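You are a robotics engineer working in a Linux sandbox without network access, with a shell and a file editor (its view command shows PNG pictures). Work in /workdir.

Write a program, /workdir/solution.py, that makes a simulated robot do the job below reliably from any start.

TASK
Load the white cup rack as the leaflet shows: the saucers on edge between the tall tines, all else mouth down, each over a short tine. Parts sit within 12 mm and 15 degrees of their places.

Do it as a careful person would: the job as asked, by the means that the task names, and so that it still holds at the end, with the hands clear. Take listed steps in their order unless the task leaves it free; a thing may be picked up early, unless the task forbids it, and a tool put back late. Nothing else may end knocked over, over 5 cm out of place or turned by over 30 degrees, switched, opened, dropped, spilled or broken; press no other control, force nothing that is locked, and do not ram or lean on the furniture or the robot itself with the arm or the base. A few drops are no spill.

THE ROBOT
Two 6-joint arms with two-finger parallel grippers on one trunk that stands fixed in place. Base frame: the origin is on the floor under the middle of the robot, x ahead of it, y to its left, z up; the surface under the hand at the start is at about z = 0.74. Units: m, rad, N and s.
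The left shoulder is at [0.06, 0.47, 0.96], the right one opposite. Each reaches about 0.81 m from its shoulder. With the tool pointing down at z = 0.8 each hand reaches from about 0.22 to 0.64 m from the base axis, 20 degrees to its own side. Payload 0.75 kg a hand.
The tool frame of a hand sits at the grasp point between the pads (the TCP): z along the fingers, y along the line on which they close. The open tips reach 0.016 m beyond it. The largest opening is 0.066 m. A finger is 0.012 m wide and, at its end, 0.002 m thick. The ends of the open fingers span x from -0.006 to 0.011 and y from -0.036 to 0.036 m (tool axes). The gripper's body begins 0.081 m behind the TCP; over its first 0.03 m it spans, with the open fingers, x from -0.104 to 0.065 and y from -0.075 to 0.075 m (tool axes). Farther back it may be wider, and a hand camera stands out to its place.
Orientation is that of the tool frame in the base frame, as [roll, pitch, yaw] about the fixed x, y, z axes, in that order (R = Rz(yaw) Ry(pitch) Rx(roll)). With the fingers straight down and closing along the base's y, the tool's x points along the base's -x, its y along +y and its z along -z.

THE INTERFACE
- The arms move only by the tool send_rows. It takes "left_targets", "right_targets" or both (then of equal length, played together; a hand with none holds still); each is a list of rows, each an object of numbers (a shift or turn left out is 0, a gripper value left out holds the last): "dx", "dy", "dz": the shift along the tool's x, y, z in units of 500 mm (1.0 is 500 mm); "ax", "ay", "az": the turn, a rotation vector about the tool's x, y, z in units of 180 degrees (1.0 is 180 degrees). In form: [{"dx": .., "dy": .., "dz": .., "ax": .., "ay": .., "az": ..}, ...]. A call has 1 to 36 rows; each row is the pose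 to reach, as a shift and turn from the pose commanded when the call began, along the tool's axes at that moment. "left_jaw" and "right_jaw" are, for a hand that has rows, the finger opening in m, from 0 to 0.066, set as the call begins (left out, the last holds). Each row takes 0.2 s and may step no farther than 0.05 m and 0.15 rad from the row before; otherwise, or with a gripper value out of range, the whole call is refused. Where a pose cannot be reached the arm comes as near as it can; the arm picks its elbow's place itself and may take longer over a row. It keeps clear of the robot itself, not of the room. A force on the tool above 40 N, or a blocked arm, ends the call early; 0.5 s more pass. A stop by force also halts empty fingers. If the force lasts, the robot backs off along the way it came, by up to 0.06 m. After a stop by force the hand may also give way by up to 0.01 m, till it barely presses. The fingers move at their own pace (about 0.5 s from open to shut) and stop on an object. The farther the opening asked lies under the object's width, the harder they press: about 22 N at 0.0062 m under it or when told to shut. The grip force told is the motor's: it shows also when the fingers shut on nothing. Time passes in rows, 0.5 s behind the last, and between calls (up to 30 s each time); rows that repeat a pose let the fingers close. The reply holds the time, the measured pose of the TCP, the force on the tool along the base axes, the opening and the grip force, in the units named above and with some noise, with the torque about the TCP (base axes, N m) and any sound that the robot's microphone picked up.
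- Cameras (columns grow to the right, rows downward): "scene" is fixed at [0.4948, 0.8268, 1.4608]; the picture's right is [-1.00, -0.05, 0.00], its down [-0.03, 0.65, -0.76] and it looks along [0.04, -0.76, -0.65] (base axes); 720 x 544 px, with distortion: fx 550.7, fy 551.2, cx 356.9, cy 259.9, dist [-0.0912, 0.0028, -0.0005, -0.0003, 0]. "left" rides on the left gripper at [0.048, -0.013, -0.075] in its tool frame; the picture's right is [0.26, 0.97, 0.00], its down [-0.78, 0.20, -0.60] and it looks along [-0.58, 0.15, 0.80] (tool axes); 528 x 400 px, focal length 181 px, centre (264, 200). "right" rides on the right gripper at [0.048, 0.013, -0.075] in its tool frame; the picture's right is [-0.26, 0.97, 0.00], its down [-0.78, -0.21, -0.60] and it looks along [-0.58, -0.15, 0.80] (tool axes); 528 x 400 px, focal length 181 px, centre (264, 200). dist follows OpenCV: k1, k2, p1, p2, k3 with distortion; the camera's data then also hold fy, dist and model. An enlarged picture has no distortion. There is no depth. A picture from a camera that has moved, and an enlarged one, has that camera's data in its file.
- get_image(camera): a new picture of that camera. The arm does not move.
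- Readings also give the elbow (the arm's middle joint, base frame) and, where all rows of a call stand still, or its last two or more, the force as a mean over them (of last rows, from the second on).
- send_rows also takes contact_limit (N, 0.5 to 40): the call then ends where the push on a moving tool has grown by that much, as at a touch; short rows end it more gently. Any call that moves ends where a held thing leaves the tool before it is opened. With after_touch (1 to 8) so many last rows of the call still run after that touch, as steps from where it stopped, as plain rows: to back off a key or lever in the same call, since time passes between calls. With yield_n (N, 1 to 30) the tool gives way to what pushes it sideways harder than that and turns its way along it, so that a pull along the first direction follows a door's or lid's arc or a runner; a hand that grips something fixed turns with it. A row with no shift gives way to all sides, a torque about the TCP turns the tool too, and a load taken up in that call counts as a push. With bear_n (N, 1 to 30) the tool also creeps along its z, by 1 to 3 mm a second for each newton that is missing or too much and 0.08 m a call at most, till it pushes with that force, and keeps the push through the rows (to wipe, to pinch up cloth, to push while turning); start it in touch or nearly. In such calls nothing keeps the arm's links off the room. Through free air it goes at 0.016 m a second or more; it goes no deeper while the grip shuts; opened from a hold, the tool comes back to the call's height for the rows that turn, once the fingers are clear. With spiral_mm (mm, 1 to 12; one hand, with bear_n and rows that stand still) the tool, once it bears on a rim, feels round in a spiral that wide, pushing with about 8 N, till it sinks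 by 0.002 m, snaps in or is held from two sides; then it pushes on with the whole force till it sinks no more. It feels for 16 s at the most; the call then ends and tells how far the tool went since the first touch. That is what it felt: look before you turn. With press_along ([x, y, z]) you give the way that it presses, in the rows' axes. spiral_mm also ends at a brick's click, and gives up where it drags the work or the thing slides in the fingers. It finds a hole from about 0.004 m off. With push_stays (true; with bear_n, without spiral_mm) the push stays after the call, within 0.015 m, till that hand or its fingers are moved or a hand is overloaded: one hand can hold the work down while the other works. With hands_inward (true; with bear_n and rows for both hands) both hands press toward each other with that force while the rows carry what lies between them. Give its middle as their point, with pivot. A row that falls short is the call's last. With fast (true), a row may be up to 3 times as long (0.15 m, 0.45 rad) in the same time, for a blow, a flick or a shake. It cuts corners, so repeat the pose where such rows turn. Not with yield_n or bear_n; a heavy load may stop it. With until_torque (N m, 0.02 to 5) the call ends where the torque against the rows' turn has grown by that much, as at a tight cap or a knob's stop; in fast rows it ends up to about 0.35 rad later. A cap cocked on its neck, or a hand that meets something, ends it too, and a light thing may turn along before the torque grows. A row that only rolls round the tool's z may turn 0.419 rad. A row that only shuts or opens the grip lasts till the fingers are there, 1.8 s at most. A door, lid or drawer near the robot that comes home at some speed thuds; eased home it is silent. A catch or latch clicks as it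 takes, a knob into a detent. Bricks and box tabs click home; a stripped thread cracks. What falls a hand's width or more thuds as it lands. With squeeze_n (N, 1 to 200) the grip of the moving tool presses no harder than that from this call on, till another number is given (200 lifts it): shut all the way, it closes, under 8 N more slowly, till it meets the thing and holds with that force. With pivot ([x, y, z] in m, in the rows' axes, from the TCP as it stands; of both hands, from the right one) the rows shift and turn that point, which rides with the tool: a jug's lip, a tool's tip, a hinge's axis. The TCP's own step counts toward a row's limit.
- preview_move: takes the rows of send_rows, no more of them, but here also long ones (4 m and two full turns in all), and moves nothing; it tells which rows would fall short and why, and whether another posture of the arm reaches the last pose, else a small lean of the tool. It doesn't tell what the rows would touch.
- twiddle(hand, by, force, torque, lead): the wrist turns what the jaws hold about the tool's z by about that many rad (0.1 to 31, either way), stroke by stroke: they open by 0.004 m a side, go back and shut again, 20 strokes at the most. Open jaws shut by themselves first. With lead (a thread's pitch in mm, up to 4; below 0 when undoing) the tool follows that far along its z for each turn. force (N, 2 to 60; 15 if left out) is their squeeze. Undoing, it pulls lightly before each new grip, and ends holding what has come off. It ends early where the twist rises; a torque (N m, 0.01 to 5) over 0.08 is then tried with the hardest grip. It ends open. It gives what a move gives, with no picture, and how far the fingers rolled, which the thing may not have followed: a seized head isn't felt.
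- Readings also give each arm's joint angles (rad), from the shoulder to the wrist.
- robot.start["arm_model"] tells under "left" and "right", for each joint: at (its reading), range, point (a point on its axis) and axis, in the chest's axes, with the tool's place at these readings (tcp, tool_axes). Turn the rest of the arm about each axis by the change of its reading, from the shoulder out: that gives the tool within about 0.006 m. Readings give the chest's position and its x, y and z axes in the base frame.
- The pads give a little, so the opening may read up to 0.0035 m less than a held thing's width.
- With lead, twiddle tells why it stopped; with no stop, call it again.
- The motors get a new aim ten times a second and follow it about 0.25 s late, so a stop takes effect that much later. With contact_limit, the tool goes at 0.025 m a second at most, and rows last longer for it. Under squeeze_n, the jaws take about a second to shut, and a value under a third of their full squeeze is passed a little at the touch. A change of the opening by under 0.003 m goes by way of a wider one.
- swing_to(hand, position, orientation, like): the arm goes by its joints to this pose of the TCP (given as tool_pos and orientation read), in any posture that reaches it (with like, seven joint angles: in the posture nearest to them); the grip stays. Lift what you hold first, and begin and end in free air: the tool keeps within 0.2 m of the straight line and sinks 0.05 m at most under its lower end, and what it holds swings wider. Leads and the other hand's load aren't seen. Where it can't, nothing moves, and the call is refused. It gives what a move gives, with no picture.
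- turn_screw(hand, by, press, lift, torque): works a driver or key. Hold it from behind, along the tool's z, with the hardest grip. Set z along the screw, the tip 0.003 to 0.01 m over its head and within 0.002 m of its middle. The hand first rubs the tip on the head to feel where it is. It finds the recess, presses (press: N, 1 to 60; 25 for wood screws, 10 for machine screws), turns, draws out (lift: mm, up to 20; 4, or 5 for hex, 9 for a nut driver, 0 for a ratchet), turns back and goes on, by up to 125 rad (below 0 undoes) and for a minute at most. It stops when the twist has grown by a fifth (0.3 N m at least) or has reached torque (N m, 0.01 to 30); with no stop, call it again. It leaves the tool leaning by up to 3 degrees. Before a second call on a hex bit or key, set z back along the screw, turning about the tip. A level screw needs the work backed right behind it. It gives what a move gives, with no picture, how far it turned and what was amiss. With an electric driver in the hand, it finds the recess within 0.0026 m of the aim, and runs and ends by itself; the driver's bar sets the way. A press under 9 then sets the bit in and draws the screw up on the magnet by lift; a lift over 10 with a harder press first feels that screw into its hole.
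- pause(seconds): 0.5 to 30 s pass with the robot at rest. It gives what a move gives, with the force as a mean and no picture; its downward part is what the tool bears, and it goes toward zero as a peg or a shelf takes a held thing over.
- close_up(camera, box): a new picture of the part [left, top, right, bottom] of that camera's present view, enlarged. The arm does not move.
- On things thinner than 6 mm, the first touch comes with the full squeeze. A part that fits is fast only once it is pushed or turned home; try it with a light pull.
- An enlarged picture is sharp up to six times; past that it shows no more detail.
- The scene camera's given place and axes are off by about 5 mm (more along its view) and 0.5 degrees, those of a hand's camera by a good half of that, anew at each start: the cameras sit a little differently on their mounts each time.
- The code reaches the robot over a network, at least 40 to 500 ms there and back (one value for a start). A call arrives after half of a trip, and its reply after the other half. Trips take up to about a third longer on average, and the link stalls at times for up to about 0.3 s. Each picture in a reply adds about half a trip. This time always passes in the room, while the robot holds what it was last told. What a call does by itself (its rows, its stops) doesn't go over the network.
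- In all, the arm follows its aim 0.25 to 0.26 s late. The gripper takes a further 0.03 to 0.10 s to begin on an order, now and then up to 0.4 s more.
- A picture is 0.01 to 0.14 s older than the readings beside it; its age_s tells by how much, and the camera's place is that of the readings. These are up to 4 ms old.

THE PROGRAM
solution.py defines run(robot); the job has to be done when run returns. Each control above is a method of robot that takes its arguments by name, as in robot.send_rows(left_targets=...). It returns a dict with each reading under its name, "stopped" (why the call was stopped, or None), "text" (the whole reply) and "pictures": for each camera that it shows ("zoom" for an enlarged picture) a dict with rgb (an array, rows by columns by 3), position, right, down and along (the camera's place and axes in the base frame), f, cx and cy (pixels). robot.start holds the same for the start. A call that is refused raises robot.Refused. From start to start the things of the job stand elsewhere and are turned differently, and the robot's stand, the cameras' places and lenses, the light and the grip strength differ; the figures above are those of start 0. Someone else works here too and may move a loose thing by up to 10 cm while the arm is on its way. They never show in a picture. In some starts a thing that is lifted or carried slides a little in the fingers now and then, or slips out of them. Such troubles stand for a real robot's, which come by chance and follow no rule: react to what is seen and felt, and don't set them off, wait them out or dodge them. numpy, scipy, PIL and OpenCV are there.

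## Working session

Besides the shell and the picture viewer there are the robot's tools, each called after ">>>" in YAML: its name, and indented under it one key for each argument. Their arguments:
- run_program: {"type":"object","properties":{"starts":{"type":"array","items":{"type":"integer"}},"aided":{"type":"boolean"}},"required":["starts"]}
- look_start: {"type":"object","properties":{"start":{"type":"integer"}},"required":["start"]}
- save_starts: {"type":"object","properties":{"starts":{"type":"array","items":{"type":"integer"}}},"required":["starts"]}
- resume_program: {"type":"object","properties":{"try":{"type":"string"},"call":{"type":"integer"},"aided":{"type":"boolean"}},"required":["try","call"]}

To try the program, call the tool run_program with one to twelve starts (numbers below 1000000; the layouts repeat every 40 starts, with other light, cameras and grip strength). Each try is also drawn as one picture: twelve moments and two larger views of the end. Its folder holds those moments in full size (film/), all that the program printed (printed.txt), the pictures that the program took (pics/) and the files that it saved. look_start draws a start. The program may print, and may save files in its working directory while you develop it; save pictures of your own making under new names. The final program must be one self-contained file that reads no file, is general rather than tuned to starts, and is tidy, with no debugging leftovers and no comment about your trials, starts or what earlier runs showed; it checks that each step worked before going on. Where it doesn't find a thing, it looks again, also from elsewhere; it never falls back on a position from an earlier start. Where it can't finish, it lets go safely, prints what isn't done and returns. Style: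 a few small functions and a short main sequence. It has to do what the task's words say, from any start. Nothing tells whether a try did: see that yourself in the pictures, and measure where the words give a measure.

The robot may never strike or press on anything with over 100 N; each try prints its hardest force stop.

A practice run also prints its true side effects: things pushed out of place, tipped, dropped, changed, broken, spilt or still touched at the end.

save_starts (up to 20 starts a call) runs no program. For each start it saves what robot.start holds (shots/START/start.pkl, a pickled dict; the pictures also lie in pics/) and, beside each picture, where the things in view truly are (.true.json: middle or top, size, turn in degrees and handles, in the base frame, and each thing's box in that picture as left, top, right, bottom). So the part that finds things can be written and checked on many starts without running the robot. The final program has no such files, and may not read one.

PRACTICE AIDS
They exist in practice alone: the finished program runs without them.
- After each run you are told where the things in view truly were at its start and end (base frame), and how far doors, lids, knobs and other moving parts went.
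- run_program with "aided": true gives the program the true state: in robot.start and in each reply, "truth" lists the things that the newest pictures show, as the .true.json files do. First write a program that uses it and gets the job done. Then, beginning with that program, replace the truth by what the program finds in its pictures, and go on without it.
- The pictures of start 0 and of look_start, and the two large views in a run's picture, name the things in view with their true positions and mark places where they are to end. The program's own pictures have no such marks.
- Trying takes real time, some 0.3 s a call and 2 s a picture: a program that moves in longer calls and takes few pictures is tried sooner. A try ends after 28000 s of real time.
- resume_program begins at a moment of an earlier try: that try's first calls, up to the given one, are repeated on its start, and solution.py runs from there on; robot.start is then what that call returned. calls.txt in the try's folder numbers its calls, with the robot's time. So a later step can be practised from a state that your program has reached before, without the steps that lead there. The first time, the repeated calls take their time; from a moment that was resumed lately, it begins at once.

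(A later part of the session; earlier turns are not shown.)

```bash
cd /workdir; tail -100 layouts.txt; cat > solution.py <<'EOF'
import numpy as np
def run(robot):
    print([m for m in dir(robot) if not m.startswith('_')])
    for k,v in robot.start.items():
        if k=='truth':
            for e in v: print(e)
    r=robot.close_up(camera='scene', box=[55,85,285,350])
    print(r['text'], {k:v for k,v in r['pictures']['zoom'].items() if k!='rgb'}, r['pictures']['zoom']['rgb'].shape)
    r=robot.close_up(camera='scene', box=[250,190,460,370])
    r=robot.close_up(camera='right', box=[255,260,475,400])
    print(r['text'], {k:v for k,v in r['pictures']['zoom'].items() if k!='rgb'}, r['pictures']['zoom']['rgb'].shape)
    r=robot.close_up(camera='scene', box=[220,330,340,510])
    r=robot.close_up(camera='scene', box=[240,120,440,220])
EOF
```

```text
    so cup (445,415,775) (455,335,775) (363,430,775) (363,335,775)
    saucer (570,449,808) (570,403,808) (570,357,808) (570,311,808)
     glass (495,-444,770) (720,-323,760 T84) (586,-299,778) (737,-198,770)
21 cam [-0.3438  1.0927  1.9099] 691 sh [0.06, 0.47, 0.0] [-0.0, 0.0, 0.96] 16
    gg cup (388,-330,770) (388,-422,770) (291,-317,770) (306,-422,770)
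    so cup (405,330,775) (405,235,775) (327,340,775) (313,235,775)
    saucer (520,349,808) (520,303,808) (520,257,808) (520,211,808)
     glass (472,-456,778) (670,-237,760 T84) (553,-535,770) (677,-310,770)
22 cam [0.3916 0.6173 1.539 ] 494 sh [0.06, 0.47, 0.0] [-0.0002, 0.0, 0.96] 16
    gg cup (488,-330,770) (484,-438,770) (406,-330,770) (406,-422,770)
    so cup (505,330,775) (505,235,775) (413,330,775) (395,233,775)
    saucer (620,349,808) (620,303,808) (620,257,808) (620,211,808)
     glass (692,-321,778) (684,-407,778) (573,-381,778) (573,-462,778)
23 cam [0.1045 0.6076 1.9498] 691 sh [0.06, 0.47, 0.0] [-0.0, 0.0001, 0.9601] 16
    gg cup (488,-330,770) (500,-418,770) (405,-311,770) (406,-422,770)
    so cup (505,330,775) (504,254,775) (413,330,775) (413,235,775)
    saucer (620,349,808) (620,303,808) (620,257,808) (620,211,808)
     glass (768,-346,770) (493,-561,760 T84) (616,-285,778) (758,-496,770)
24 cam [-0.2043  0.6115  1.7493] 691 sh [0.06, 0.47, 0.0] [0.0001, -0.0001, 0.9601] 16
    p rack (578,0,793)
    gg cup (535,-264,770) (533,-389,770) (439,-258,770) (450,-386,770)
    so cup (555,380,775) (555,285,775) (486,377,775) (463,285,775)
    saucer (670,399,808) (670,353,808) (670,307,808) (670,261,808)
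     glass (699,-322,778) (623,-275,778) (529,-468,770)
25 cam [0.3302 0.7664 1.4753] 497 sh [0.06, 0.47, 0.0] [0.0001, 0.0, 0.9599] 16
    gg cup (438,-230,770) (438,-322,770) (356,-230,770) (339,-299,770)
    so cup (447,422,775) (455,335,775) (363,430,775) (344,346,775)
    saucer (570,449,808) (570,403,808) (570,357,808) (570,311,808)
     glass (643,-226,778) (699,-378,770) (600,-413,770) (503,-454,759 T84)
26 cam [-0.278   0.8351  2.2684] 691 sh [0.06, 0.47, 0.0] [0.0, 0.0001, 0.9599] 16
    p rack (428,50,793)
    gg cup (388,-230,770) (388,-322,770) (306,-230,770) (306,-322,770)
    so cup (405,430,775) (405,335,775) (313,430,775) (296,341,775)
    saucer (520,449,808) (520,403,808) (520,357,808) (520,311,808)
     glass (757,-336,770) (656,-9,766 T67) (693,-240,770)
27 cam [-0.182   0.7498  1.8402] 691 sh [0.06, 0.47, 0.0] [0.0, 0.0001, 0.9599] 16
    gg cup (438,-230,770) (419,-323,770) (355,-208,770) (356,-322,770)
    so cup (455,430,775) (455,335,775) (366,446,775) (363,335,775)
    saucer (570,449,808) (570,403,808) (570,357,808) (570,311,808)
     glass (671,-449,760 T84) (637,-323,778) (731,-259,760 T84) (465,-452,760 T84)
28 cam [0.2394 0.4428 1.6934] 485 sh [0.06, 0.47, 0.0] [0.0001, -0.0001, 0.96] 16
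    gg cup (488,-330,770) (476,-409,770) (406,-330,770) (406,-422,770)
    so cup (511,335,775) (505,235,775) (411,318,775) (429,217,775)
    saucer (620,349,808) (620,303,808) (620,257,808) (620,211,808)
     glass (687,-474,778) (530,-555,770) (750,-354,770) (398,-555,760 T84)
29 cam [-0.3865  1.0655  1.8758] 691 sh [0.06, 0.47, 0.0] [-0.0001, 0.0002, 0.9598] 16
    gg cup (396,-316,770) (388,-422,770) (288,-319,770) (306,-422,770)
    so cup (402,344,775) (405,235,775) (313,330,775) (313,235,775)
    saucer (520,349,808) (520,303,808) (520,257,808) (520,211,808)
     glass (582,-352,778) (508,-485,778) (489,-376,778) (661,-345,770)
30 cam [-0.2332  1.6319  2.2073] 691 sh [0.06, 0.47, 0.0] [0.0001, -0.0001, 0.9598] 16
    gg cup (438,-280,770) (449,-351,770) (353,-297,770) (376,-373,770)
    so cup (455,380,775) (455,285,775) (363,380,775) (363,285,775)
    saucer (570,399,808) (570,353,808) (570,307,808) (570,261,808)
     glass (633,-286,778) (510,-239,778) (376,-478,770) (477,-424,778)
31 cam [0.0961 0.4514 1.5847] 539 sh [0.06, 0.47, 0.0] [0.0001, -0.0, 0.9602] 16
    gg cup (488,-330,770) (488,-422,770) (388,-344,770) (406,-422,770)
    so cup (505,330,775) (505,235,775) (413,330,775) (413,235,775)
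    saucer (620,349,808) (620,303,808) (620,257,808) (620,211,808)
     glass (606,-333,778) (780,-276,760 T84) (634,-565,770) (673,-410,778)
32 cam [-0.371   0.8756  2.0869] 691 sh [0.06, 0.47, 0.0] [0.0002, 0.0001, 0.96] 16
    gg cup (378,-309,770) (392,-405,770) (300,-302,770) (305,-399,770)
    so cup (405,330,775) (405,235,775) (313,330,775) (313,235,775)
    saucer (520,349,808) (520,303,808) (520,257,808) (520,211,808)
     glass (366,-544,770) (674,-384,770) (654,-141,766 T67) (503,-438,778)
33 cam [ 0.1405 -0.3905  1.7093] 493 sh [0.06, 0.47, 0.0] [-0.0001, 0.0, 0.9601] 16
    gg cup (488,-230,770) (488,-322,770) (406,-230,770) (388,-341,770)
    so cup (505,430,775) (518,327,775) (413,430,775) (413,335,775)
    saucer (620,449,808) (620,403,808) (620,357,808) (620,311,808)
     glass (777,-323,760 T84) (643,-378,778) (596,-182,778) (401,-429,770)
34 cam [0.3506 0.4298 1.7284] 454 sh [0.06, 0.47, 0.0] [-0.0001, -0.0, 0.96] 16
    gg cup (438,-380,770) (423,-454,770) (356,-380,770) (337,-475,770)
    so cup (455,280,775) (455,185,775) (381,277,775) (363,185,775)
    saucer (570,299,808) (570,253,808) (570,207,808) (570,161,808)
     glass (507,-464,778) (405,-572,770) (603,-509,778) (741,-457,770)
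35 cam [0.1859 0.6505 1.3965] 547 sh [0.06, 0.47, 0.0] [0.0, -0.0001, 0.9599] 16
    gg cup (438,-380,770) (425,-491,770) (356,-380,770) (356,-472,770)
    so cup (465,263,775) (455,185,775) (363,280,775) (363,185,775)
    saucer (570,299,808) (570,253,808) (570,207,808) (570,161,808)
     glass (641,-524,778) (733,-421,760 T85) (717,-292,760 T84) (475,-608,770)
36 cam [0.1466 0.5217 1.67  ] 531 sh [0.06, 0.47, 0.0] [-0.0001, 0.0001, 0.9599] 16
    gg cup (388,-330,770) (388,-422,770) (307,-342,770) (306,-422,770)
    so cup (405,330,775) (405,235,775) (304,342,775) (327,225,775)
    saucer (520,349,808) (520,303,808) (520,257,808) (520,211,808)
     glass (674,-327,760 T84) (380,-512,770) (711,-419,770) (474,-326,778)
37 cam [-0.4767  1.0594  1.938 ] 691 sh [0.06, 0.47, 0.0] [-0.0002, 0.0001, 0.96] 16
    gg cup (429,-248,770) (438,-322,770) (356,-230,770) (342,-303,770)
    so cup (455,430,775) (443,351,775) (340,435,775) (363,335,775)
    saucer (570,449,808) (570,403,808) (570,357,808) (570,311,808)
     glass (603,-331,778) (538,-236,778) (509,-448,760 T84) (610,-452,770)
38 cam [-0.1648  0.6978  1.8449] 691 sh [0.06, 0.47, 0.0] [-0.0, -0.0002, 0.96] 16
    gg cup (430,-294,770) (438,-372,770) (356,-280,770) (356,-372,770)
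    so cup (442,381,775) (455,285,775) (363,380,775) (339,301,775)
    saucer (570,399,808) (570,353,808) (570,307,808) (570,261,808)
     glass (724,-290,760 T84) (656,-482,760 T84) (343,-496,760 T84) (502,-255,778)
39 cam [0.3137 0.5061 1.687 ] 496 sh [0.06, 0.47, 0.0] [0.0003, 0.0, 0.9601] 16
    gg cup (438,-280,770) (452,-369,770) (365,-290,770) (356,-372,770)
    so cup (455,380,775) (459,304,775) (380,378,775) (373,293,775)
    saucer (570,399,808) (570,353,808) (570,307,808) (570,261,808)
     glass (535,-501,760 T84) (620,-291,778) (593,-358,778) (420,-503,770)
```

>>> run_program:
  starts: [0]
  aided: true

```text
start 0: the program ran to its end; ended at 1 s after 5 calls; force stops 0; side effects: none; picture: runs/004_start0/film.png
truly, at the start (base frame, m): espresso saucer middle [0.62, 0.449, 0.808], turned -90.0 degrees; espresso saucer middle [0.62, 0.403, 0.808], turned -90.0 degrees; espresso saucer middle [0.62, 0.357, 0.808], turned -90.0 degrees; espresso saucer middle [0.62, 0.311, 0.808], turned -90.0 degrees; espresso cup middle [0.505, 0.43, 0.775], turned -90.0 degrees; espresso cup middle [0.505, 0.335, 0.775], turned -90.0 degrees; espresso cup middle [0.413, 0.43, 0.775], turned -90.0 degrees; espresso cup middle [0.393, 0.352, 0.775], turned 76.0 degrees; shot glass middle [0.657, -0.191, 0.778], turned 22.0 degrees; shot glass middle [0.779, -0.284, 0.76], turned 104.0 degrees; shot glass middle [0.573, -0.225, 0.778], turned -90.0 degrees; shot glass middle [0.629, -0.446, 0.77], turned 159.0 degrees; egg cup middle [0.488, -0.23, 0.77], turned -90.0 degrees; egg cup middle [0.488, -0.322, 0.77], turned -90.0 degrees; egg cup middle [0.406, -0.23, 0.77], turned -90.0 degrees; egg cup middle [0.406, -0.322, 0.77],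 turned -90.0 degrees
truly, at the end (base frame, m): espresso saucer middle [0.62, 0.449, 0.808], turned -90.0 degrees; espresso saucer middle [0.62, 0.403, 0.808], turned -90.0 degrees; espresso saucer middle [0.62, 0.357, 0.808], turned -90.0 degrees; espresso saucer middle [0.62, 0.311, 0.808], turned -90.0 degrees; espresso cup middle [0.505, 0.43, 0.775], turned -90.0 degrees; espresso cup middle [0.505, 0.335, 0.775], turned -90.0 degrees; espresso cup middle [0.413, 0.43, 0.775], turned -90.0 degrees; espresso cup middle [0.393, 0.352, 0.775], turned 76.0 degrees; shot glass middle [0.657, -0.191, 0.778], turned 22.0 degrees; shot glass middle [0.779, -0.284, 0.76], turned 104.0 degrees; shot glass middle [0.573, -0.225, 0.778], turned -90.0 degrees; shot glass middle [0.629, -0.446, 0.77], turned 159.0 degrees; egg cup middle [0.488, -0.23, 0.77], turned -90.0 degrees; egg cup middle [0.488, -0.322, 0.77], turned -90.0 degrees; egg cup middle [0.406, -0.23, 0.77], turned -90.0 degrees; egg cup middle [0.406, -0.322, 0.77], turned -90.0 degrees
15, 0.115, 0.014], 'yaw': -90.0, 'tilt': 89, 'foot_top_z': [0.75, 0.865]}
{'name': 'espresso saucer', 'centre': [0.62, 0.311, 0.808], 'size': [0.115, 0.115, 0.014], 'yaw': -90.0, 'tilt': 89, 'foot_top_z': [0.75, 0.865]}
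{'name': 'espresso cup', 'centre': [0.505, 0.43, 0.775], 'size': [0.055, 0.055, 0.054], 'yaw': -90.0, 'tilt': 0, 'foot_top_z': [0.748, 0.802]}
{'name': 'espresso cup', 'centre': [0.505, 0.335, 0.775], 'size': [0.055, 0.055, 0.054], 'yaw': -90.0, 'tilt': 0, 'foot_top_z': [0.748, 0.802]}
{'name': 'espresso cup', 'centre': [0.413, 0.43, 0.775], 'size': [0.055, 0.055, 0.054], 'yaw': -90.0, 'tilt': 0, 'foot_top_z': [0.748, 0.802]}
{'name': 'espresso cup', 'centre': [0.393, 0.352, 0.775], 'size': [0.055, 0.055, 0.054], 'yaw': 76.0, 'tilt': 0, 'foot_top_z': [0.748, 0.802]}
{'name': 'shot glass', 'centre': [0.657, -0.191, 0.778], 'size': [0.046, 0.046, 0.06], 'yaw': 22.0, 'tilt': 0, 'foot_top_z': [0.748, 0.808]}
{'name': 'shot glass', 'centre': [0.779, -0.284, 0.76], 'size': [0.046, 0.046, 0.06], 'yaw': 104.0, 'tilt': 85, 'foot_top_z': [0.725, 0.795]}
{'name': 'shot glass', 'centre': [0.573, -0.225, 0.778], 'size': [0.046, 0.046, 0.06], 'yaw': -90.0, 'tilt': 0, 'foot_top_z': [0.748, 0.808]}
{'name': 'shot glass', 'centre': [0.629, -0.446, 0.77], 'size': [0.046, 0.046, 0.06], 'yaw': 159.0, 'tilt': 0, 'foot_top_z': [0.74, 0.8]}
{'name': 'egg cup', 'centre': [0.488, -0.23, 0.77], 'size': [0.047, 0.047, 0.044], 'yaw': -90.0, 'tilt': 0, 'foot_top_z': [0.748, 0.792]}
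{'name': 'egg cup', 'centre': [0.488, -0.322, 0.77], 'size': [0.047, 0.047, 0.044], 'yaw': -90.0, 'tilt': 0, 'foot_top_z': [0.748, 0.792]}
{'name': 'egg cup', 'centre': [0.406, -0.23, 0.77], 'size': [0.047, 0.047, 0.044], 'yaw': -90.0, 'tilt': 0, 'foot_top_z': [0.748, 0.792]}
{'name': 'egg cup', 'centre': [0.406, -0.322, 0.77], 'size': [0.047, 0.047, 0.044], 'yaw': -90.0, 'tilt': 0, 'foot_top_z': [0.748, 0.792]}
1.99 times; it has an f, cx and cy of its own {'position': array([0.4948, 0.8268, 1.4608]), 'right': array([-0.9989, -0.0479,  0.    ]), 'down': array([-0.0311,  0.6474, -0.7615]), 'along': array([ 0.0365, -0.7606, -0.6482]), 'f': 1095.8, 'cx': 743.8, 'cy': 361.2, 'age_s': 0.06} (546, 720, 3)
2.40 times; it has an f, cx and cy of its own {'position': array([ 0.2962, -0.0722,  1.0522]), 'right': array([ 0.2527,  0.9675, -0.0115]), 'down': array([ 0.7809, -0.1969,  0.5929]), 'along': array([ 0.5713, -0.1587, -0.8053]), 'f': 433.9, 'cx': 21.6, 'cy': -80.0, 'age_s': 0.037} (400, 528, 3)
```

```bash
cd /workdir; ls -R runs/004_start0; head -c 1500 runs/004_start0/printed.txt; cat runs/004_start0/calls.txt; grep -h rack shots/24/pics/*.true.json | python3 -c "
import sys,json
for l in sys.stdin:
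  pass
"; python3 -c "
import json
for s in range(40):
  for c in ['scene','left','right']:
    for e in json.load(open(f'shots/{s}/pics/000_{c}.true.json'))['things']:
      if 'rack' in e['name']: print(s,c,e)
"
```

```text
runs/004_start0:
calls.txt
film
film.png
pics
printed.txt
solution.py

runs/004_start0/film:
00_0s.png
01_0s.png
02_0s.png
03_0s.png
04_0s.png
05_0s.png
06_1s.png
07_1s.png
08_1s.png
09_1s.png
10_1s.png
11_1s.png

runs/004_start0/pics:
000_left.json
000_left.png
000_right.json
000_right.png
000_scene.json
000_scene.png
001_zoom.json
001_zoom.png
002_zoom.json
002_zoom.png
003_zoom.json
003_zoom.png
004_zoom.json
004_zoom.png
005_zoom.json
005_zoom.png
['Refused', 'start']
{'name': 'espresso saucer', 'centre': [0.62, 0.449, 0.808], 'size': [0.115, 0.115, 0.014], 'yaw': -90.0, 'tilt': 89, 'foot_top_z': [0.75, 0.865]}
{'name': 'espresso saucer', 'centre': [0.62, 0.403, 0.808], 'size': [0.115, 0.115, 0.014], 'yaw': -90.0, 'tilt': 89, 'foot_top_z': [0.75, 0.865]}
{'name': 'espresso saucer', 'centre': [0.62, 0.357, 0.808], 'size': [0.115, 0.115, 0.014], 'yaw': -90.0, 'tilt': 89, 'foot_top_z': [0.75, 0.865]}
{'name': 'espresso saucer', 'centre': [0.62, 0.311, 0.808], 'size': [0.115, 0.115, 0.014], 'yaw': -90.0, 'tilt': 89, 'foot_top_z': [0.75, 0.865]}
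{'name': 'espresso cup', 'centre': [0.505, 0.43, 0.775], 'size': [0.055, 0.055, 0.054], 'yaw': -90.0, 'tilt': 0, 'foot_top_z': [0.748, 0.802]}
{'name': 'espresso cup', 'centre': [0.505, 0.335, 0.775], 'size': [0.055, 0.055, 0.054], 'yaw': -90.0, 'tilt': 0, 'foot_top_z': [0.748, 0.802]}
{'name': 'espresso cup', 'centre': [0.413, 0.43, 0.775], 'size': [0.055, 0.055, 0.054], 'yaw': -90.0, 'tilt': 0, 'foot_top_z': [0.748, 0.802]}
{'name': 'espresso cup', 'centre': [0.393, 0.352, 0.775], 'size': [0.055, 0.055, 0.054], 'yaw': 76.0, 'tilt': 0, 'foot_top_z': [0.748, 0.802]}
{'name': 'shot glass', 'centre': [0.657, -0.191, 0.778], 'size': [0.046, 0.046, 0.06], 'yaw': 22.0, 'tilt': 0, 'foot_top_z': [0.748, 0.808]}
{'name': 'shot glass', 'centre': [0.779, -0.284, 0.76], 'size': [0.046, 0.046, 0.06], 'yaw': 104.0, 'tilt': 85, 'foot_top_z': [0.725, 0.795]}
{'name': 'shot glass', 'centre': [0.5731 0.1 s close_up
2 0.3 s close_up
3 0.5 s close_up
4 0.6 s close_up
5 0.8 s close_up
24 scene {'name': 'cup rack', 'centre': [0.578, 0.0, 0.793], 'size': [0.377, 0.29, 0.09], 'yaw': -90.0, 'tilt': 0, 'foot_top_z': [0.748, 0.838], 'box': [226, 230, 461, 355]}
24 left {'name': 'cup rack', 'centre': [0.578, 0.0, 0.793], 'size': [0.377, 0.29, 0.09], 'yaw': -90.0, 'tilt': 0, 'foot_top_z': [0.748, 0.838], 'box': [66, 113, 283, 267]}
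24 right {'name': 'cup rack', 'centre': [0.578, 0.0, 0.793], 'size': [0.377, 0.29, 0.09], 'yaw': -90.0, 'tilt': 0, 'foot_top_z': [0.748, 0.838], 'box': [272, 124, 497, 261]}
26 scene {'name': 'cup rack', 'centre': [0.428, 0.05, 0.793], 'size': [0.377, 0.29, 0.09], 'yaw': -90.0, 'tilt': 0, 'foot_top_z': [0.748, 0.838], 'box': [261, 228, 434, 357]}
26 left {'name': 'cup rack', 'centre': [0.428, 0.05, 0.793], 'size': [0.377, 0.29, 0.09], 'yaw': -90.0, 'tilt': 0, 'foot_top_z': [0.748, 0.838], 'box': [0, 0, 295, 192]}
26 right {'name': 'cup rack', 'centre': [0.428, 0.05, 0.793], 'size': [0.377, 0.29, 0.09], 'yaw': -90.0, 'tilt': 0, 'foot_top_z': [0.748, 0.838], 'box': [266, 0, 528, 221]}
```

View /workdir/runs/004_start0/film.png

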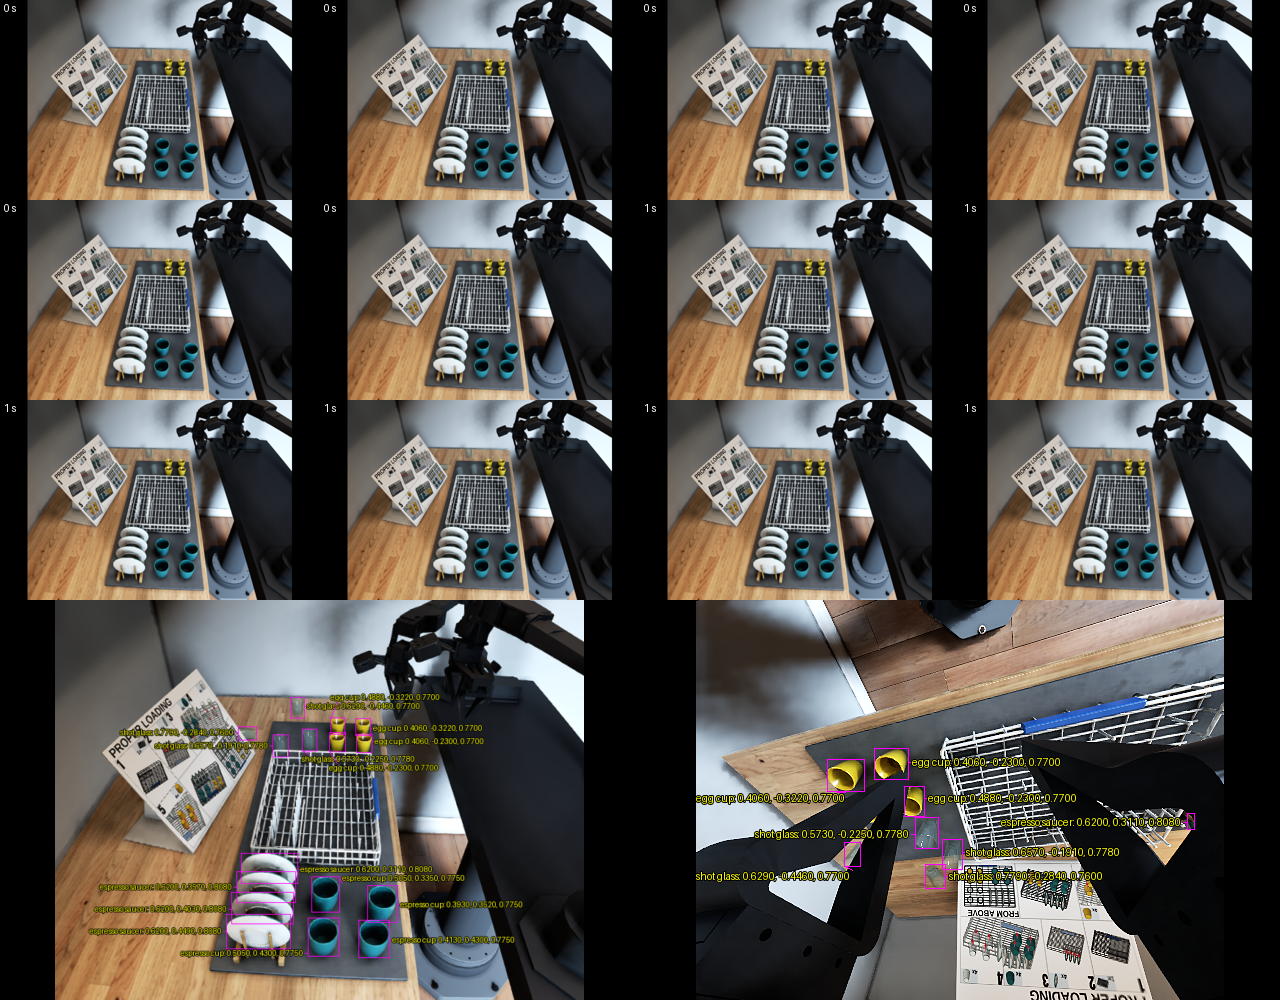

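View /workdir/runs/004_start0/pics/001_zoom.png

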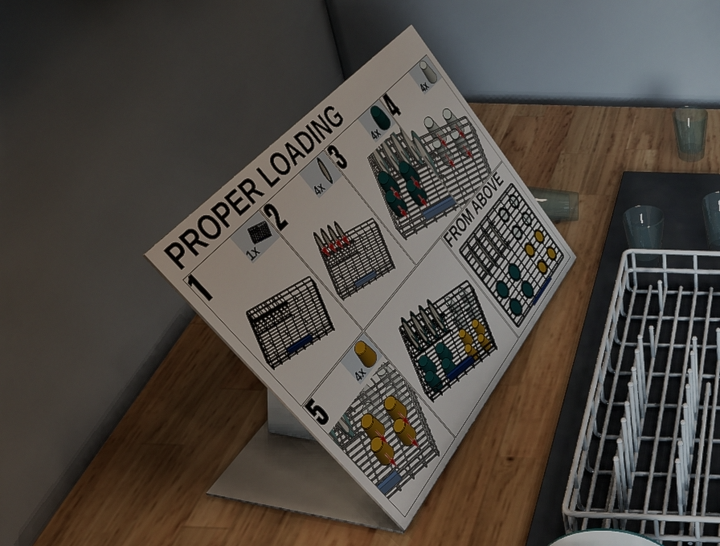

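View /workdir/runs/004_start0/pics/002_zoom.png

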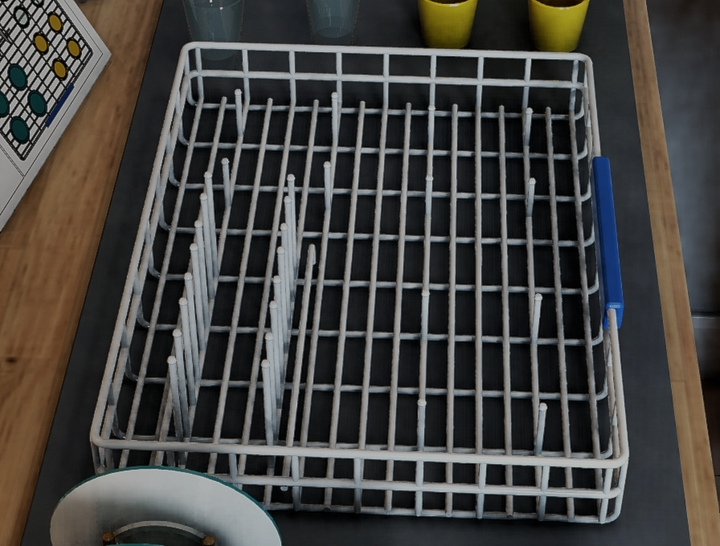

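View /workdir/runs/004_start0/pics/003_zoom.png

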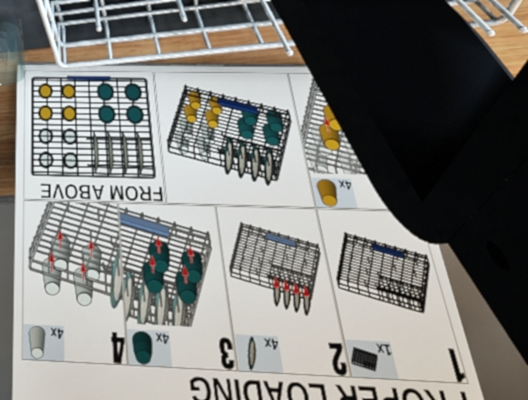

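View /workdir/runs/004_start0/pics/004_zoom.png

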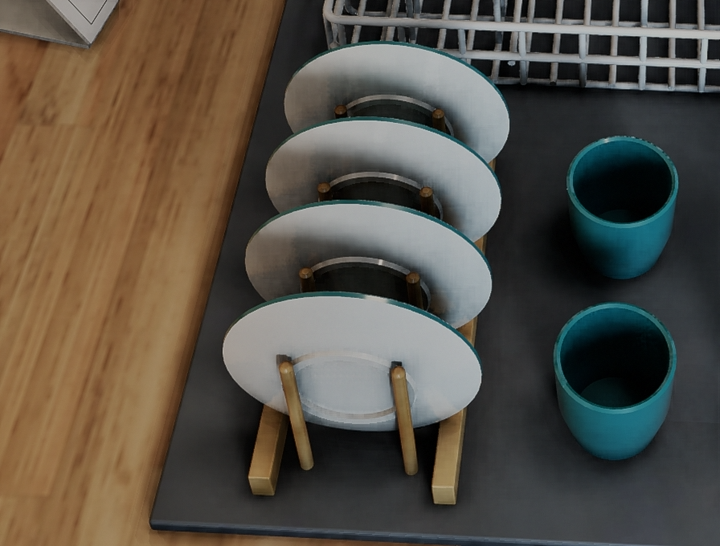

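View /workdir/runs/004_start0/pics/005_zoom.png

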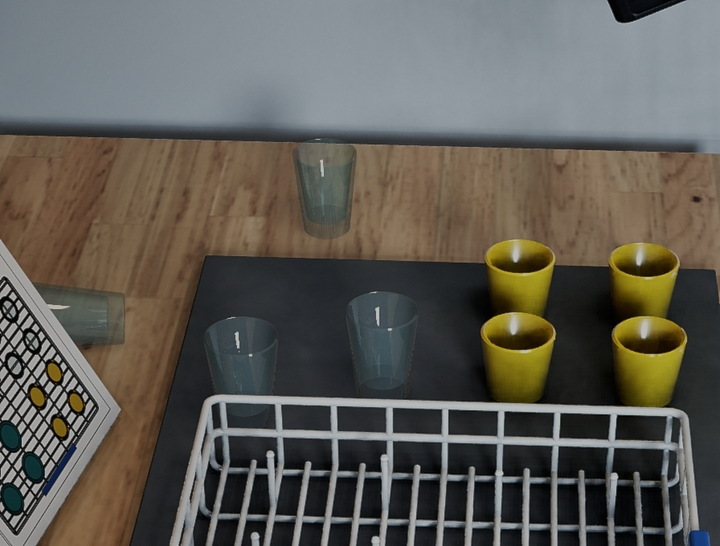

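```bash
cd /workdir
python3 -c "
import cv2, numpy as np, json
ims=[]
for s in [9,24,26,32,27,38]:
    im=cv2.imread(f'shots/{s}/pics/000_scene.png')
    for e in json.load(open(f'shots/{s}/pics/000_scene.true.json'))['things']:
        if 'glass' in e['name']:
            b=e['box']; cv2.rectangle(im,(b[0]-4,b[1]-4),(b[2]+4,b[3]+4),(255,0,255),1)
    cv2.putText(im,str(s),(10,30),0,1,(0,0,255),2)
    ims.append(im)
cv2.imwrite(f'pics/sheet.png',np.vstack([np.hstack(ims[:3]),np.hstack(ims[3:])]))
for s in range(40):
  T={}
  for c in ['scene','left','right']:
    for e in json.load(open(f'shots/{s}/pics/000_{c}.true.json'))['things']: T[(e['name'],tuple(e['centre']))]=e
  for e in T.values():
    if 'glass' in e['name']:
      c=e['centre']; r=np.hypot(c[0]-.06,c[1]+.47); a=np.degrees(np.arctan2(c[1]+.47,c[0]-.06))
      if e['tilt']>3 or r>.66: print(s,c,'r %.3f az %.0f yaw %.0f tilt %d'%(r,a,e['yaw'],e['tilt']), e['foot_top_z'])
"
```

```text
Traceback (most recent call last):
  File "<string>", line 8, in <module>
    b=e['box']; cv2.rectangle(im,(b[0]-4,b[1]-4),(b[2]+4,b[3]+4),(255,0,255),1)
      ~^^^^^^^
KeyError: 'box'
```

View /workdir/pics/sheet.png

```text
The path /workdir/pics/sheet.png does not exist. Please provide a valid path.
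```

```bash
cd /workdir; python3 -c "
import cv2, numpy as np, json
ims=[]
for s in [9,24,26,32,27,38]:
    im=cv2.imread(f'shots/{s}/pics/000_scene.png')
    for e in json.load(open(f'shots/{s}/pics/000_scene.true.json'))['things']:
        if 'glass' in e['name']:
            if 'box' not in e: print(s,e); continue
            b=e['box']; cv2.rectangle(im,(b[0]-4,b[1]-4),(b[2]+4,b[3]+4),(255,0,255),1)
    cv2.putText(im,str(s),(10,30),0,1,(0,0,255),2)
    ims.append(im)
cv2.imwrite(f'pics/sheet.png',np.vstack([np.hstack(ims[:3]),np.hstack(ims[3:])]))
for s in range(40):
  T={}
  for c in ['scene','left','right']:
    for e in json.load(open(f'shots/{s}/pics/000_{c}.true.json'))['things']: T[(e['name'],tuple(e['centre']))]=e
  for e in T.values():
    if 'glass' in e['name']:
      c=e['centre']; r=np.hypot(c[0]-.06,c[1]+.47); a=np.degrees(np.arctan2(c[1]+.47,c[0]-.06))
      if e['tilt']>3 or r>.66: print(s,c,'r %.3f az %.0f yaw %.0f tilt %d'%(r,a,e['yaw'],e['tilt']), e['foot_top_z'])
"
```

```text
26 {'name': 'shot glass', 'centre': [0.656, -0.009, 0.766], 'size': [0.046, 0.046, 0.06], 'yaw': -27.0, 'tilt': 67, 'foot_top_z': [0.73, 0.803]}
32 {'name': 'shot glass', 'centre': [0.654, -0.141, 0.766], 'size': [0.046, 0.046, 0.06], 'yaw': -30.0, 'tilt': 67, 'foot_top_z': [0.729, 0.803]}
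27 {'name': 'shot glass', 'centre': [0.731, -0.259, 0.76], 'size': [0.046, 0.046, 0.06], 'yaw': 79.0, 'tilt': 84, 'foot_top_z': [0.725, 0.795]}
38 {'name': 'shot glass', 'centre': [0.724, -0.29, 0.76], 'size': [0.046, 0.046, 0.06], 'yaw': -84.0, 'tilt': 84, 'foot_top_z': [0.725, 0.795]}
0 [0.779, -0.284, 0.76] r 0.743 az 15 yaw 104 tilt 85 [0.725, 0.795]
1 [0.498, -0.509, 0.76] r 0.440 az -5 yaw 13 tilt 84 [0.726, 0.794]
1 [0.701, -0.287, 0.77] r 0.667 az 16 yaw -108 tilt 0 [0.74, 0.8]
2 [0.781, -0.527, 0.76] r 0.723 az -5 yaw 93 tilt 84 [0.731, 0.788]
3 [0.48, -0.549, 0.76] r 0.427 az -11 yaw 16 tilt 84 [0.726, 0.794]
4 [0.672, -0.205, 0.77] r 0.667 az 23 yaw -47 tilt 0 [0.74, 0.8]
5 [0.346, -0.446, 0.76] r 0.287 az 5 yaw 165 tilt 84 [0.726, 0.794]
5 [0.715, -0.458, 0.76] r 0.655 az 1 yaw 18 tilt 84 [0.725, 0.795]
6 [0.531, -0.551, 0.76] r 0.478 az -10 yaw 1 tilt 84 [0.725, 0.795]
6 [0.735, -0.403, 0.77] r 0.678 az 6 yaw -123 tilt 0 [0.74, 0.8]
7 [0.453, -0.534, 0.76] r 0.398 az -9 yaw -23 tilt 84 [0.726, 0.794]
8 [0.523, -0.556, 0.759] r 0.471 az -11 yaw -175 tilt 84 [0.73, 0.789]
9 [0.656, -0.036, 0.76] r 0.737 az 36 yaw 96 tilt 85 [0.728, 0.792]
9 [0.287, -0.512, 0.76] r 0.231 az -10 yaw -171 tilt 84 [0.725, 0.795]
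10 [0.777, -0.292, 0.77] r 0.739 az 14 yaw 177 tilt 0 [0.74, 0.8]
11 [0.446, -0.501, 0.76] r 0.387 az -5 yaw -9 tilt 85 [0.725, 0.795]
11 [0.769, -0.3, 0.77] r 0.729 az 13 yaw 43 tilt 0 [0.74, 0.8]
12 [0.486, -0.551, 0.76] r 0.434 az -11 yaw 11 tilt 84 [0.725, 0.795]
12 [0.763, -0.289, 0.77] r 0.726 az 14 yaw -135 tilt 0 [0.74, 0.8]
13 [0.725, -0.387, 0.759] r 0.670 az 7 yaw -95 tilt 84 [0.73, 0.789]
13 [0.72, -0.511, 0.76] r 0.661 az -4 yaw 55 tilt 84 [0.727, 0.793]
14 [0.673, -0.605, 0.76] r 0.628 az -12 yaw -132 tilt 84 [0.731, 0.789]
15 [0.776, -0.307, 0.76] r 0.734 az 13 yaw -62 tilt 84 [0.726, 0.793]
15 [0.755, -0.49, 0.77] r 0.695 az -2 yaw -110 tilt 0 [0.74, 0.8]
16 [0.687, -0.258, 0.77] r 0.662 az 19 yaw -40 tilt 0 [0.74, 0.8]
17 [0.783, -0.362, 0.77] r 0.731 az 8 yaw -74 tilt 0 [0.74, 0.8]
17 [0.616, -0.551, 0.76] r 0.562 az -8 yaw 7 tilt 85 [0.725, 0.795]
18 [0.562, -0.454, 0.76] r 0.502 az 2 yaw 6 tilt 84 [0.733, 0.787]
19 [0.656, -0.458, 0.76] r 0.596 az 1 yaw 5 tilt 84 [0.725, 0.795]
20 [0.72, -0.323, 0.76] r 0.676 az 13 yaw -85 tilt 84 [0.725, 0.795]
20 [0.737, -0.198, 0.77] r 0.730 az 22 yaw 152 tilt 0 [0.74, 0.8]
21 [0.67, -0.237, 0.76] r 0.653 az 21 yaw -112 tilt 84 [0.728, 0.791]
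23 [0.768, -0.346, 0.77] r 0.719 az 10 yaw 156 tilt 0 [0.74, 0.8]
23 [0.493, -0.561, 0.76] r 0.442 az -12 yaw 168 tilt 84 [0.726, 0.794]
23 [0.758, -0.496, 0.77] r 0.698 az -2 yaw 169 tilt 0 [0.74, 0.8]
25 [0.503, -0.454, 0.759] r 0.443 az 2 yaw -175 tilt 84 [0.73, 0.789]
26 [0.757, -0.336, 0.77] r 0.710 az 11 yaw -174 tilt 0 [0.74, 0.8]
26 [0.656, -0.009, 0.766] r 0.753 az 38 yaw -27 tilt 67 [0.73, 0.803]
26 [0.693, -0.24, 0.77] r 0.673 az 20 yaw 175 tilt 0 [0.74, 0.8]
27 [0.671, -0.449, 0.76] r 0.611 az 2 yaw -51 tilt 84 [0.733, 0.787]
27 [0.731, -0.259, 0.76] r 0.703 az 17 yaw 79 tilt 84 [0.725, 0.795]
27 [0.465, -0.452, 0.76] r 0.405 az 3 yaw 1 tilt 84 [0.726, 0.794]
28 [0.75, -0.354, 0.77] r 0.700 az 10 yaw 131 tilt 0 [0.74, 0.8]
28 [0.398, -0.555, 0.76] r 0.349 az -14 yaw -173 tilt 84 [0.725, 0.795]
31 [0.78, -0.276, 0.76] r 0.746 az 15 yaw -109 tilt 84 [0.725, 0.794]
32 [0.654, -0.141, 0.766] r 0.679 az 29 yaw -30 tilt 67 [0.729, 0.803]
33 [0.777, -0.323, 0.76] r 0.732 az 12 yaw 80 tilt 84 [0.725, 0.795]
34 [0.741, -0.457, 0.77] r 0.681 az 1 yaw 2 tilt 0 [0.74, 0.8]
35 [0.733, -0.421, 0.76] r 0.675 az 4 yaw 83 tilt 85 [0.725, 0.795]
35 [0.717, -0.292, 0.76] r 0.681 az 15 yaw 93 tilt 84 [0.729, 0.791]
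36 [0.674, -0.327, 0.76] r 0.630 az 13 yaw -121 tilt 84 [0.73, 0.79]
37 [0.509, -0.448, 0.76] r 0.450 az 3 yaw 8 tilt 84 [0.726, 0.794]
38 [0.724, -0.29, 0.76] r 0.688 az 15 yaw -84 tilt 84 [0.725, 0.795]
38 [0.656, -0.482, 0.76] r 0.596 az -1 yaw 34 tilt 84 [0.725, 0.795]
38 [0.343, -0.496, 0.76] r 0.284 az -5 yaw -175 tilt 84 [0.725, 0.795]
39 [0.535, -0.501, 0.76] r 0.476 az -4 yaw 180 tilt 84 [0.727, 0.793]
```

View /workdir/pics/sheet.png

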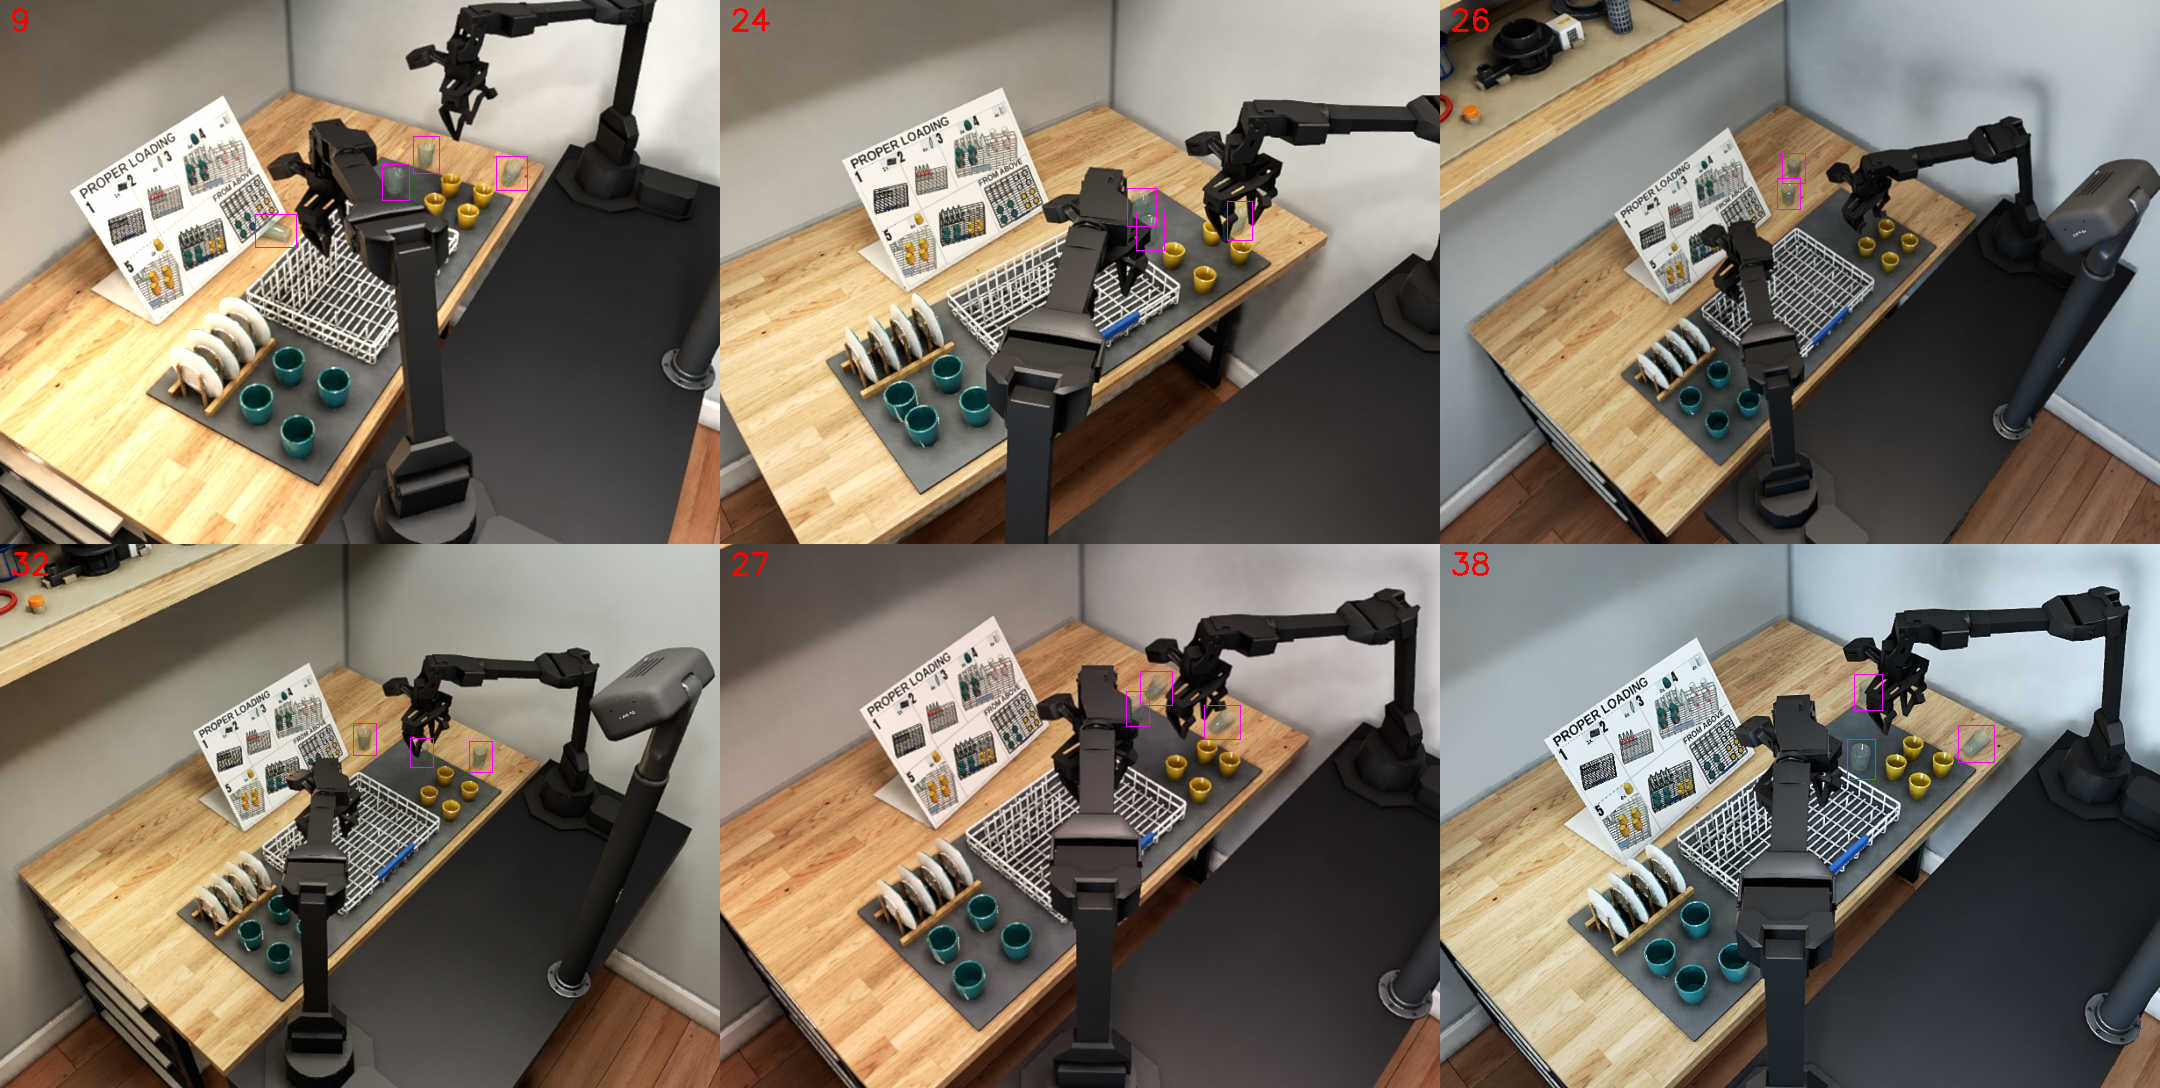

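```bash
mkdir -p /workdir/dev; cd /workdir; cat > dev/base.py <<'EOF'
import numpy as np, cv2, pickle, time
from scipy.spatial.transform import Rotation as Rot
from scipy.optimize import least_squares
np.set_printoptions(precision=4, suppress=True, linewidth=200)

def pose(R, p):
    T = np.eye(4); T[:3, :3] = R; T[:3, 3] = p
    return T
def unit(v):
    v = np.asarray(v, float); return v / np.linalg.norm(v)
def tool(p, z, y):
    z = unit(z); y = unit(np.asarray(y, float) - z * np.dot(y, z))
    return pose(np.column_stack([np.cross(y, z), y, z]), p)
def read_pose(r, side):
    return pose(Rot.from_euler('xyz', r[side + '_orientation']).as_matrix(), r[side + '_tool_pos'])
def diff(A, B):
    return np.r_[(B[:3, 3] - A[:3, 3]) * 1000, np.degrees(Rot.from_matrix(B[:3, :3] @ A[:3, :3].T).as_rotvec())].round(1)

class Kin:
    def __init__(self, start, side):
        m = start['arm_model'][side]
        self.at = np.array(m['at']); self.rng = np.array(m['range'])
        self.pt = np.array(m['point']) + [0, 0, 0.96]; self.ax = np.array(m['axis'])
        u, _, vt = np.linalg.svd(np.array(m['tool_axes']).T)
        self.T0 = pose(u @ vt, np.array(m['tcp']) + [0, 0, 0.96])
    def fk(self, q, full=False):
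        T = np.eye(4); pts = []; axs = []
        for i in range(7):
            pts.append(T[:3, :3] @ self.pt[i] + T[:3, 3]); axs.append(T[:3, :3] @ self.ax[i])
            if i == 2: continue
            R = cv2.Rodrigues(unit(self.ax[i]) * (q[i] - self.at[i]))[0]
            T = T @ pose(R, self.pt[i] - R @ self.pt[i])
        return (T @ self.T0, np.array(pts), np.array(axs)) if full else T @ self.T0
    def ik(self, G, q0, n=60):
        q = np.array(q0, float)
        for _ in range(n):
            T, pts, axs = self.fk(q, True)
            e = np.r_[G[:3, 3] - T[:3, 3], 0.2 * cv2.Rodrigues(G[:3, :3] @ T[:3, :3].T)[0].ravel()]
            if np.linalg.norm(e) < 1e-5: break
            J = np.vstack([np.cross(axs, T[:3, 3] - pts).T, 0.2 * axs.T])
            d = np.linalg.solve(J.T @ J + 1e-4 * np.eye(7), J.T @ e)
            q = np.clip(q + d * min(1, 0.4 / np.abs(d).max()), self.rng[:, 0], self.rng[:, 1])
        return q, np.linalg.norm(e)

def rows_to(A, poses):
    out = []
    for G in poses:
        D = np.linalg.inv(A) @ G
        v = Rot.from_matrix(D[:3, :3]).as_rotvec() / np.pi; s = D[:3, 3] * 2
        out.append(dict(dx=s[0], dy=s[1], dz=s[2], ax=v[0], ay=v[1], az=v[2]))
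    return [{k: float(x) for k, x in r.items()} for r in out]
def line(A, B, step=0.04, turn=0.13):
    v = Rot.from_matrix(A[:3, :3].T @ B[:3, :3]).as_rotvec(); d = B[:3, 3] - A[:3, 3]
    n = int(max(1, np.ceil(np.linalg.norm(d) / step), np.ceil(np.linalg.norm(v) / turn)))
    return [pose(A[:3, :3] @ Rot.from_rotvec(v * i / n).as_matrix(), A[:3, 3] + d * i / n) for i in range(1, n + 1)]

class Bot:
    def __init__(self, robot):
        self.r = robot; self.last = robot.start
        self.cmd = {s: read_pose(robot.start, s) for s in ('left', 'right')}
        self.log = []
    def move(self, side, G, step=0.04, jaw=None, **kw):
        path = line(self.cmd[side], G, step)
        while path:
            part, path = path[:36], path[36:]
            a = {side + '_targets': rows_to(self.cmd[side], part)}
            if jaw is not None: a[side + '_jaw'] = jaw
            self.last = self.r.send_rows(**a, **kw)
            self.cmd[side] = part[-1]
        print(side, 'at', G[:3, 3], 'off', diff(G, read_pose(self.last, side)), self.last['stopped'], list(self.last.get('pictures', {})), self.last['t'])
        return self.last
    def swing(self, side, G, like=None):
        kw = {} if like is None else dict(like=[float(x) for x in like])
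        self.last = self.r.swing_to(hand=side, position=G[:3, 3].tolist(), orientation=Rot.from_matrix(G[:3, :3]).as_euler('xyz').tolist(), **kw)
        self.cmd[side] = G
        print(side, 'swung', G[:3, 3], 'off', diff(G, read_pose(self.last, side)), self.last['stopped'], self.last['t'])
        return self.last
    def snap(self, cam, tag, box=None):
        r = self.r.get_image(camera=cam) if box is None else self.r.close_up(camera=cam, box=list(box))
        p = dict(r['pictures'][cam if box is None else 'zoom'])
        self.log.append(dict(tag=tag, cam=cam, box=box, pic=p, read={k: v for k, v in self.last.items() if k != 'pictures'}, own={k: v for k, v in r.items() if k != 'pictures'}))
        return p
    def save(self):
        pickle.dump(dict(log=self.log, start=self.r.start), open('log.pkl', 'wb'))
EOF
cat > dev/e1.py <<'EOF'
def run(robot):
    b = Bot(robot)
    t = time.time()
    r = robot.send_rows(left_targets=[{}])
    print(r['text'], list(r), time.time() - t)
    r = robot.send_rows(left_targets=[{}])
    print(diff(read_pose(robot.start, 'left'), read_pose(r, 'left')))
    b.swing('right', tool([.3, -.4, 1.05], [0, 0, -1], [0, 1, 0]))
    print(b.last['text'])
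    b.move('left', tool([.55, .05, .96], [.3, 0, -1], [0, 1, 0]))
    b.snap('left', 'a')
    b.move('left', tool([.55, .05, .96], [.3, 0, -1], [0, 1, 0]), jaw=0.0)
    b.snap('left', 'a0')
    b.move('left', tool([.55, .05, .96], [.3, 0, -1], [0, 1, 0]), jaw=0.066)
    b.move('left', tool([.45, .05, .93], [-.3, 0, -1], [0, 1, 0]))
    b.snap('left', 'b')
    b.move('left', tool([.3, .4, 1.05], [0, 0, -1], [0, 1, 0]))
    b.snap('scene', 's')
    print(robot.preview_move(left_targets=[dict(dx=-1)])['text'])
    print(robot.pause(seconds=0.5)['text'])
    b.save()
EOF
cat dev/base.py dev/e1.py > solution.py
```

```text
(no output)
```

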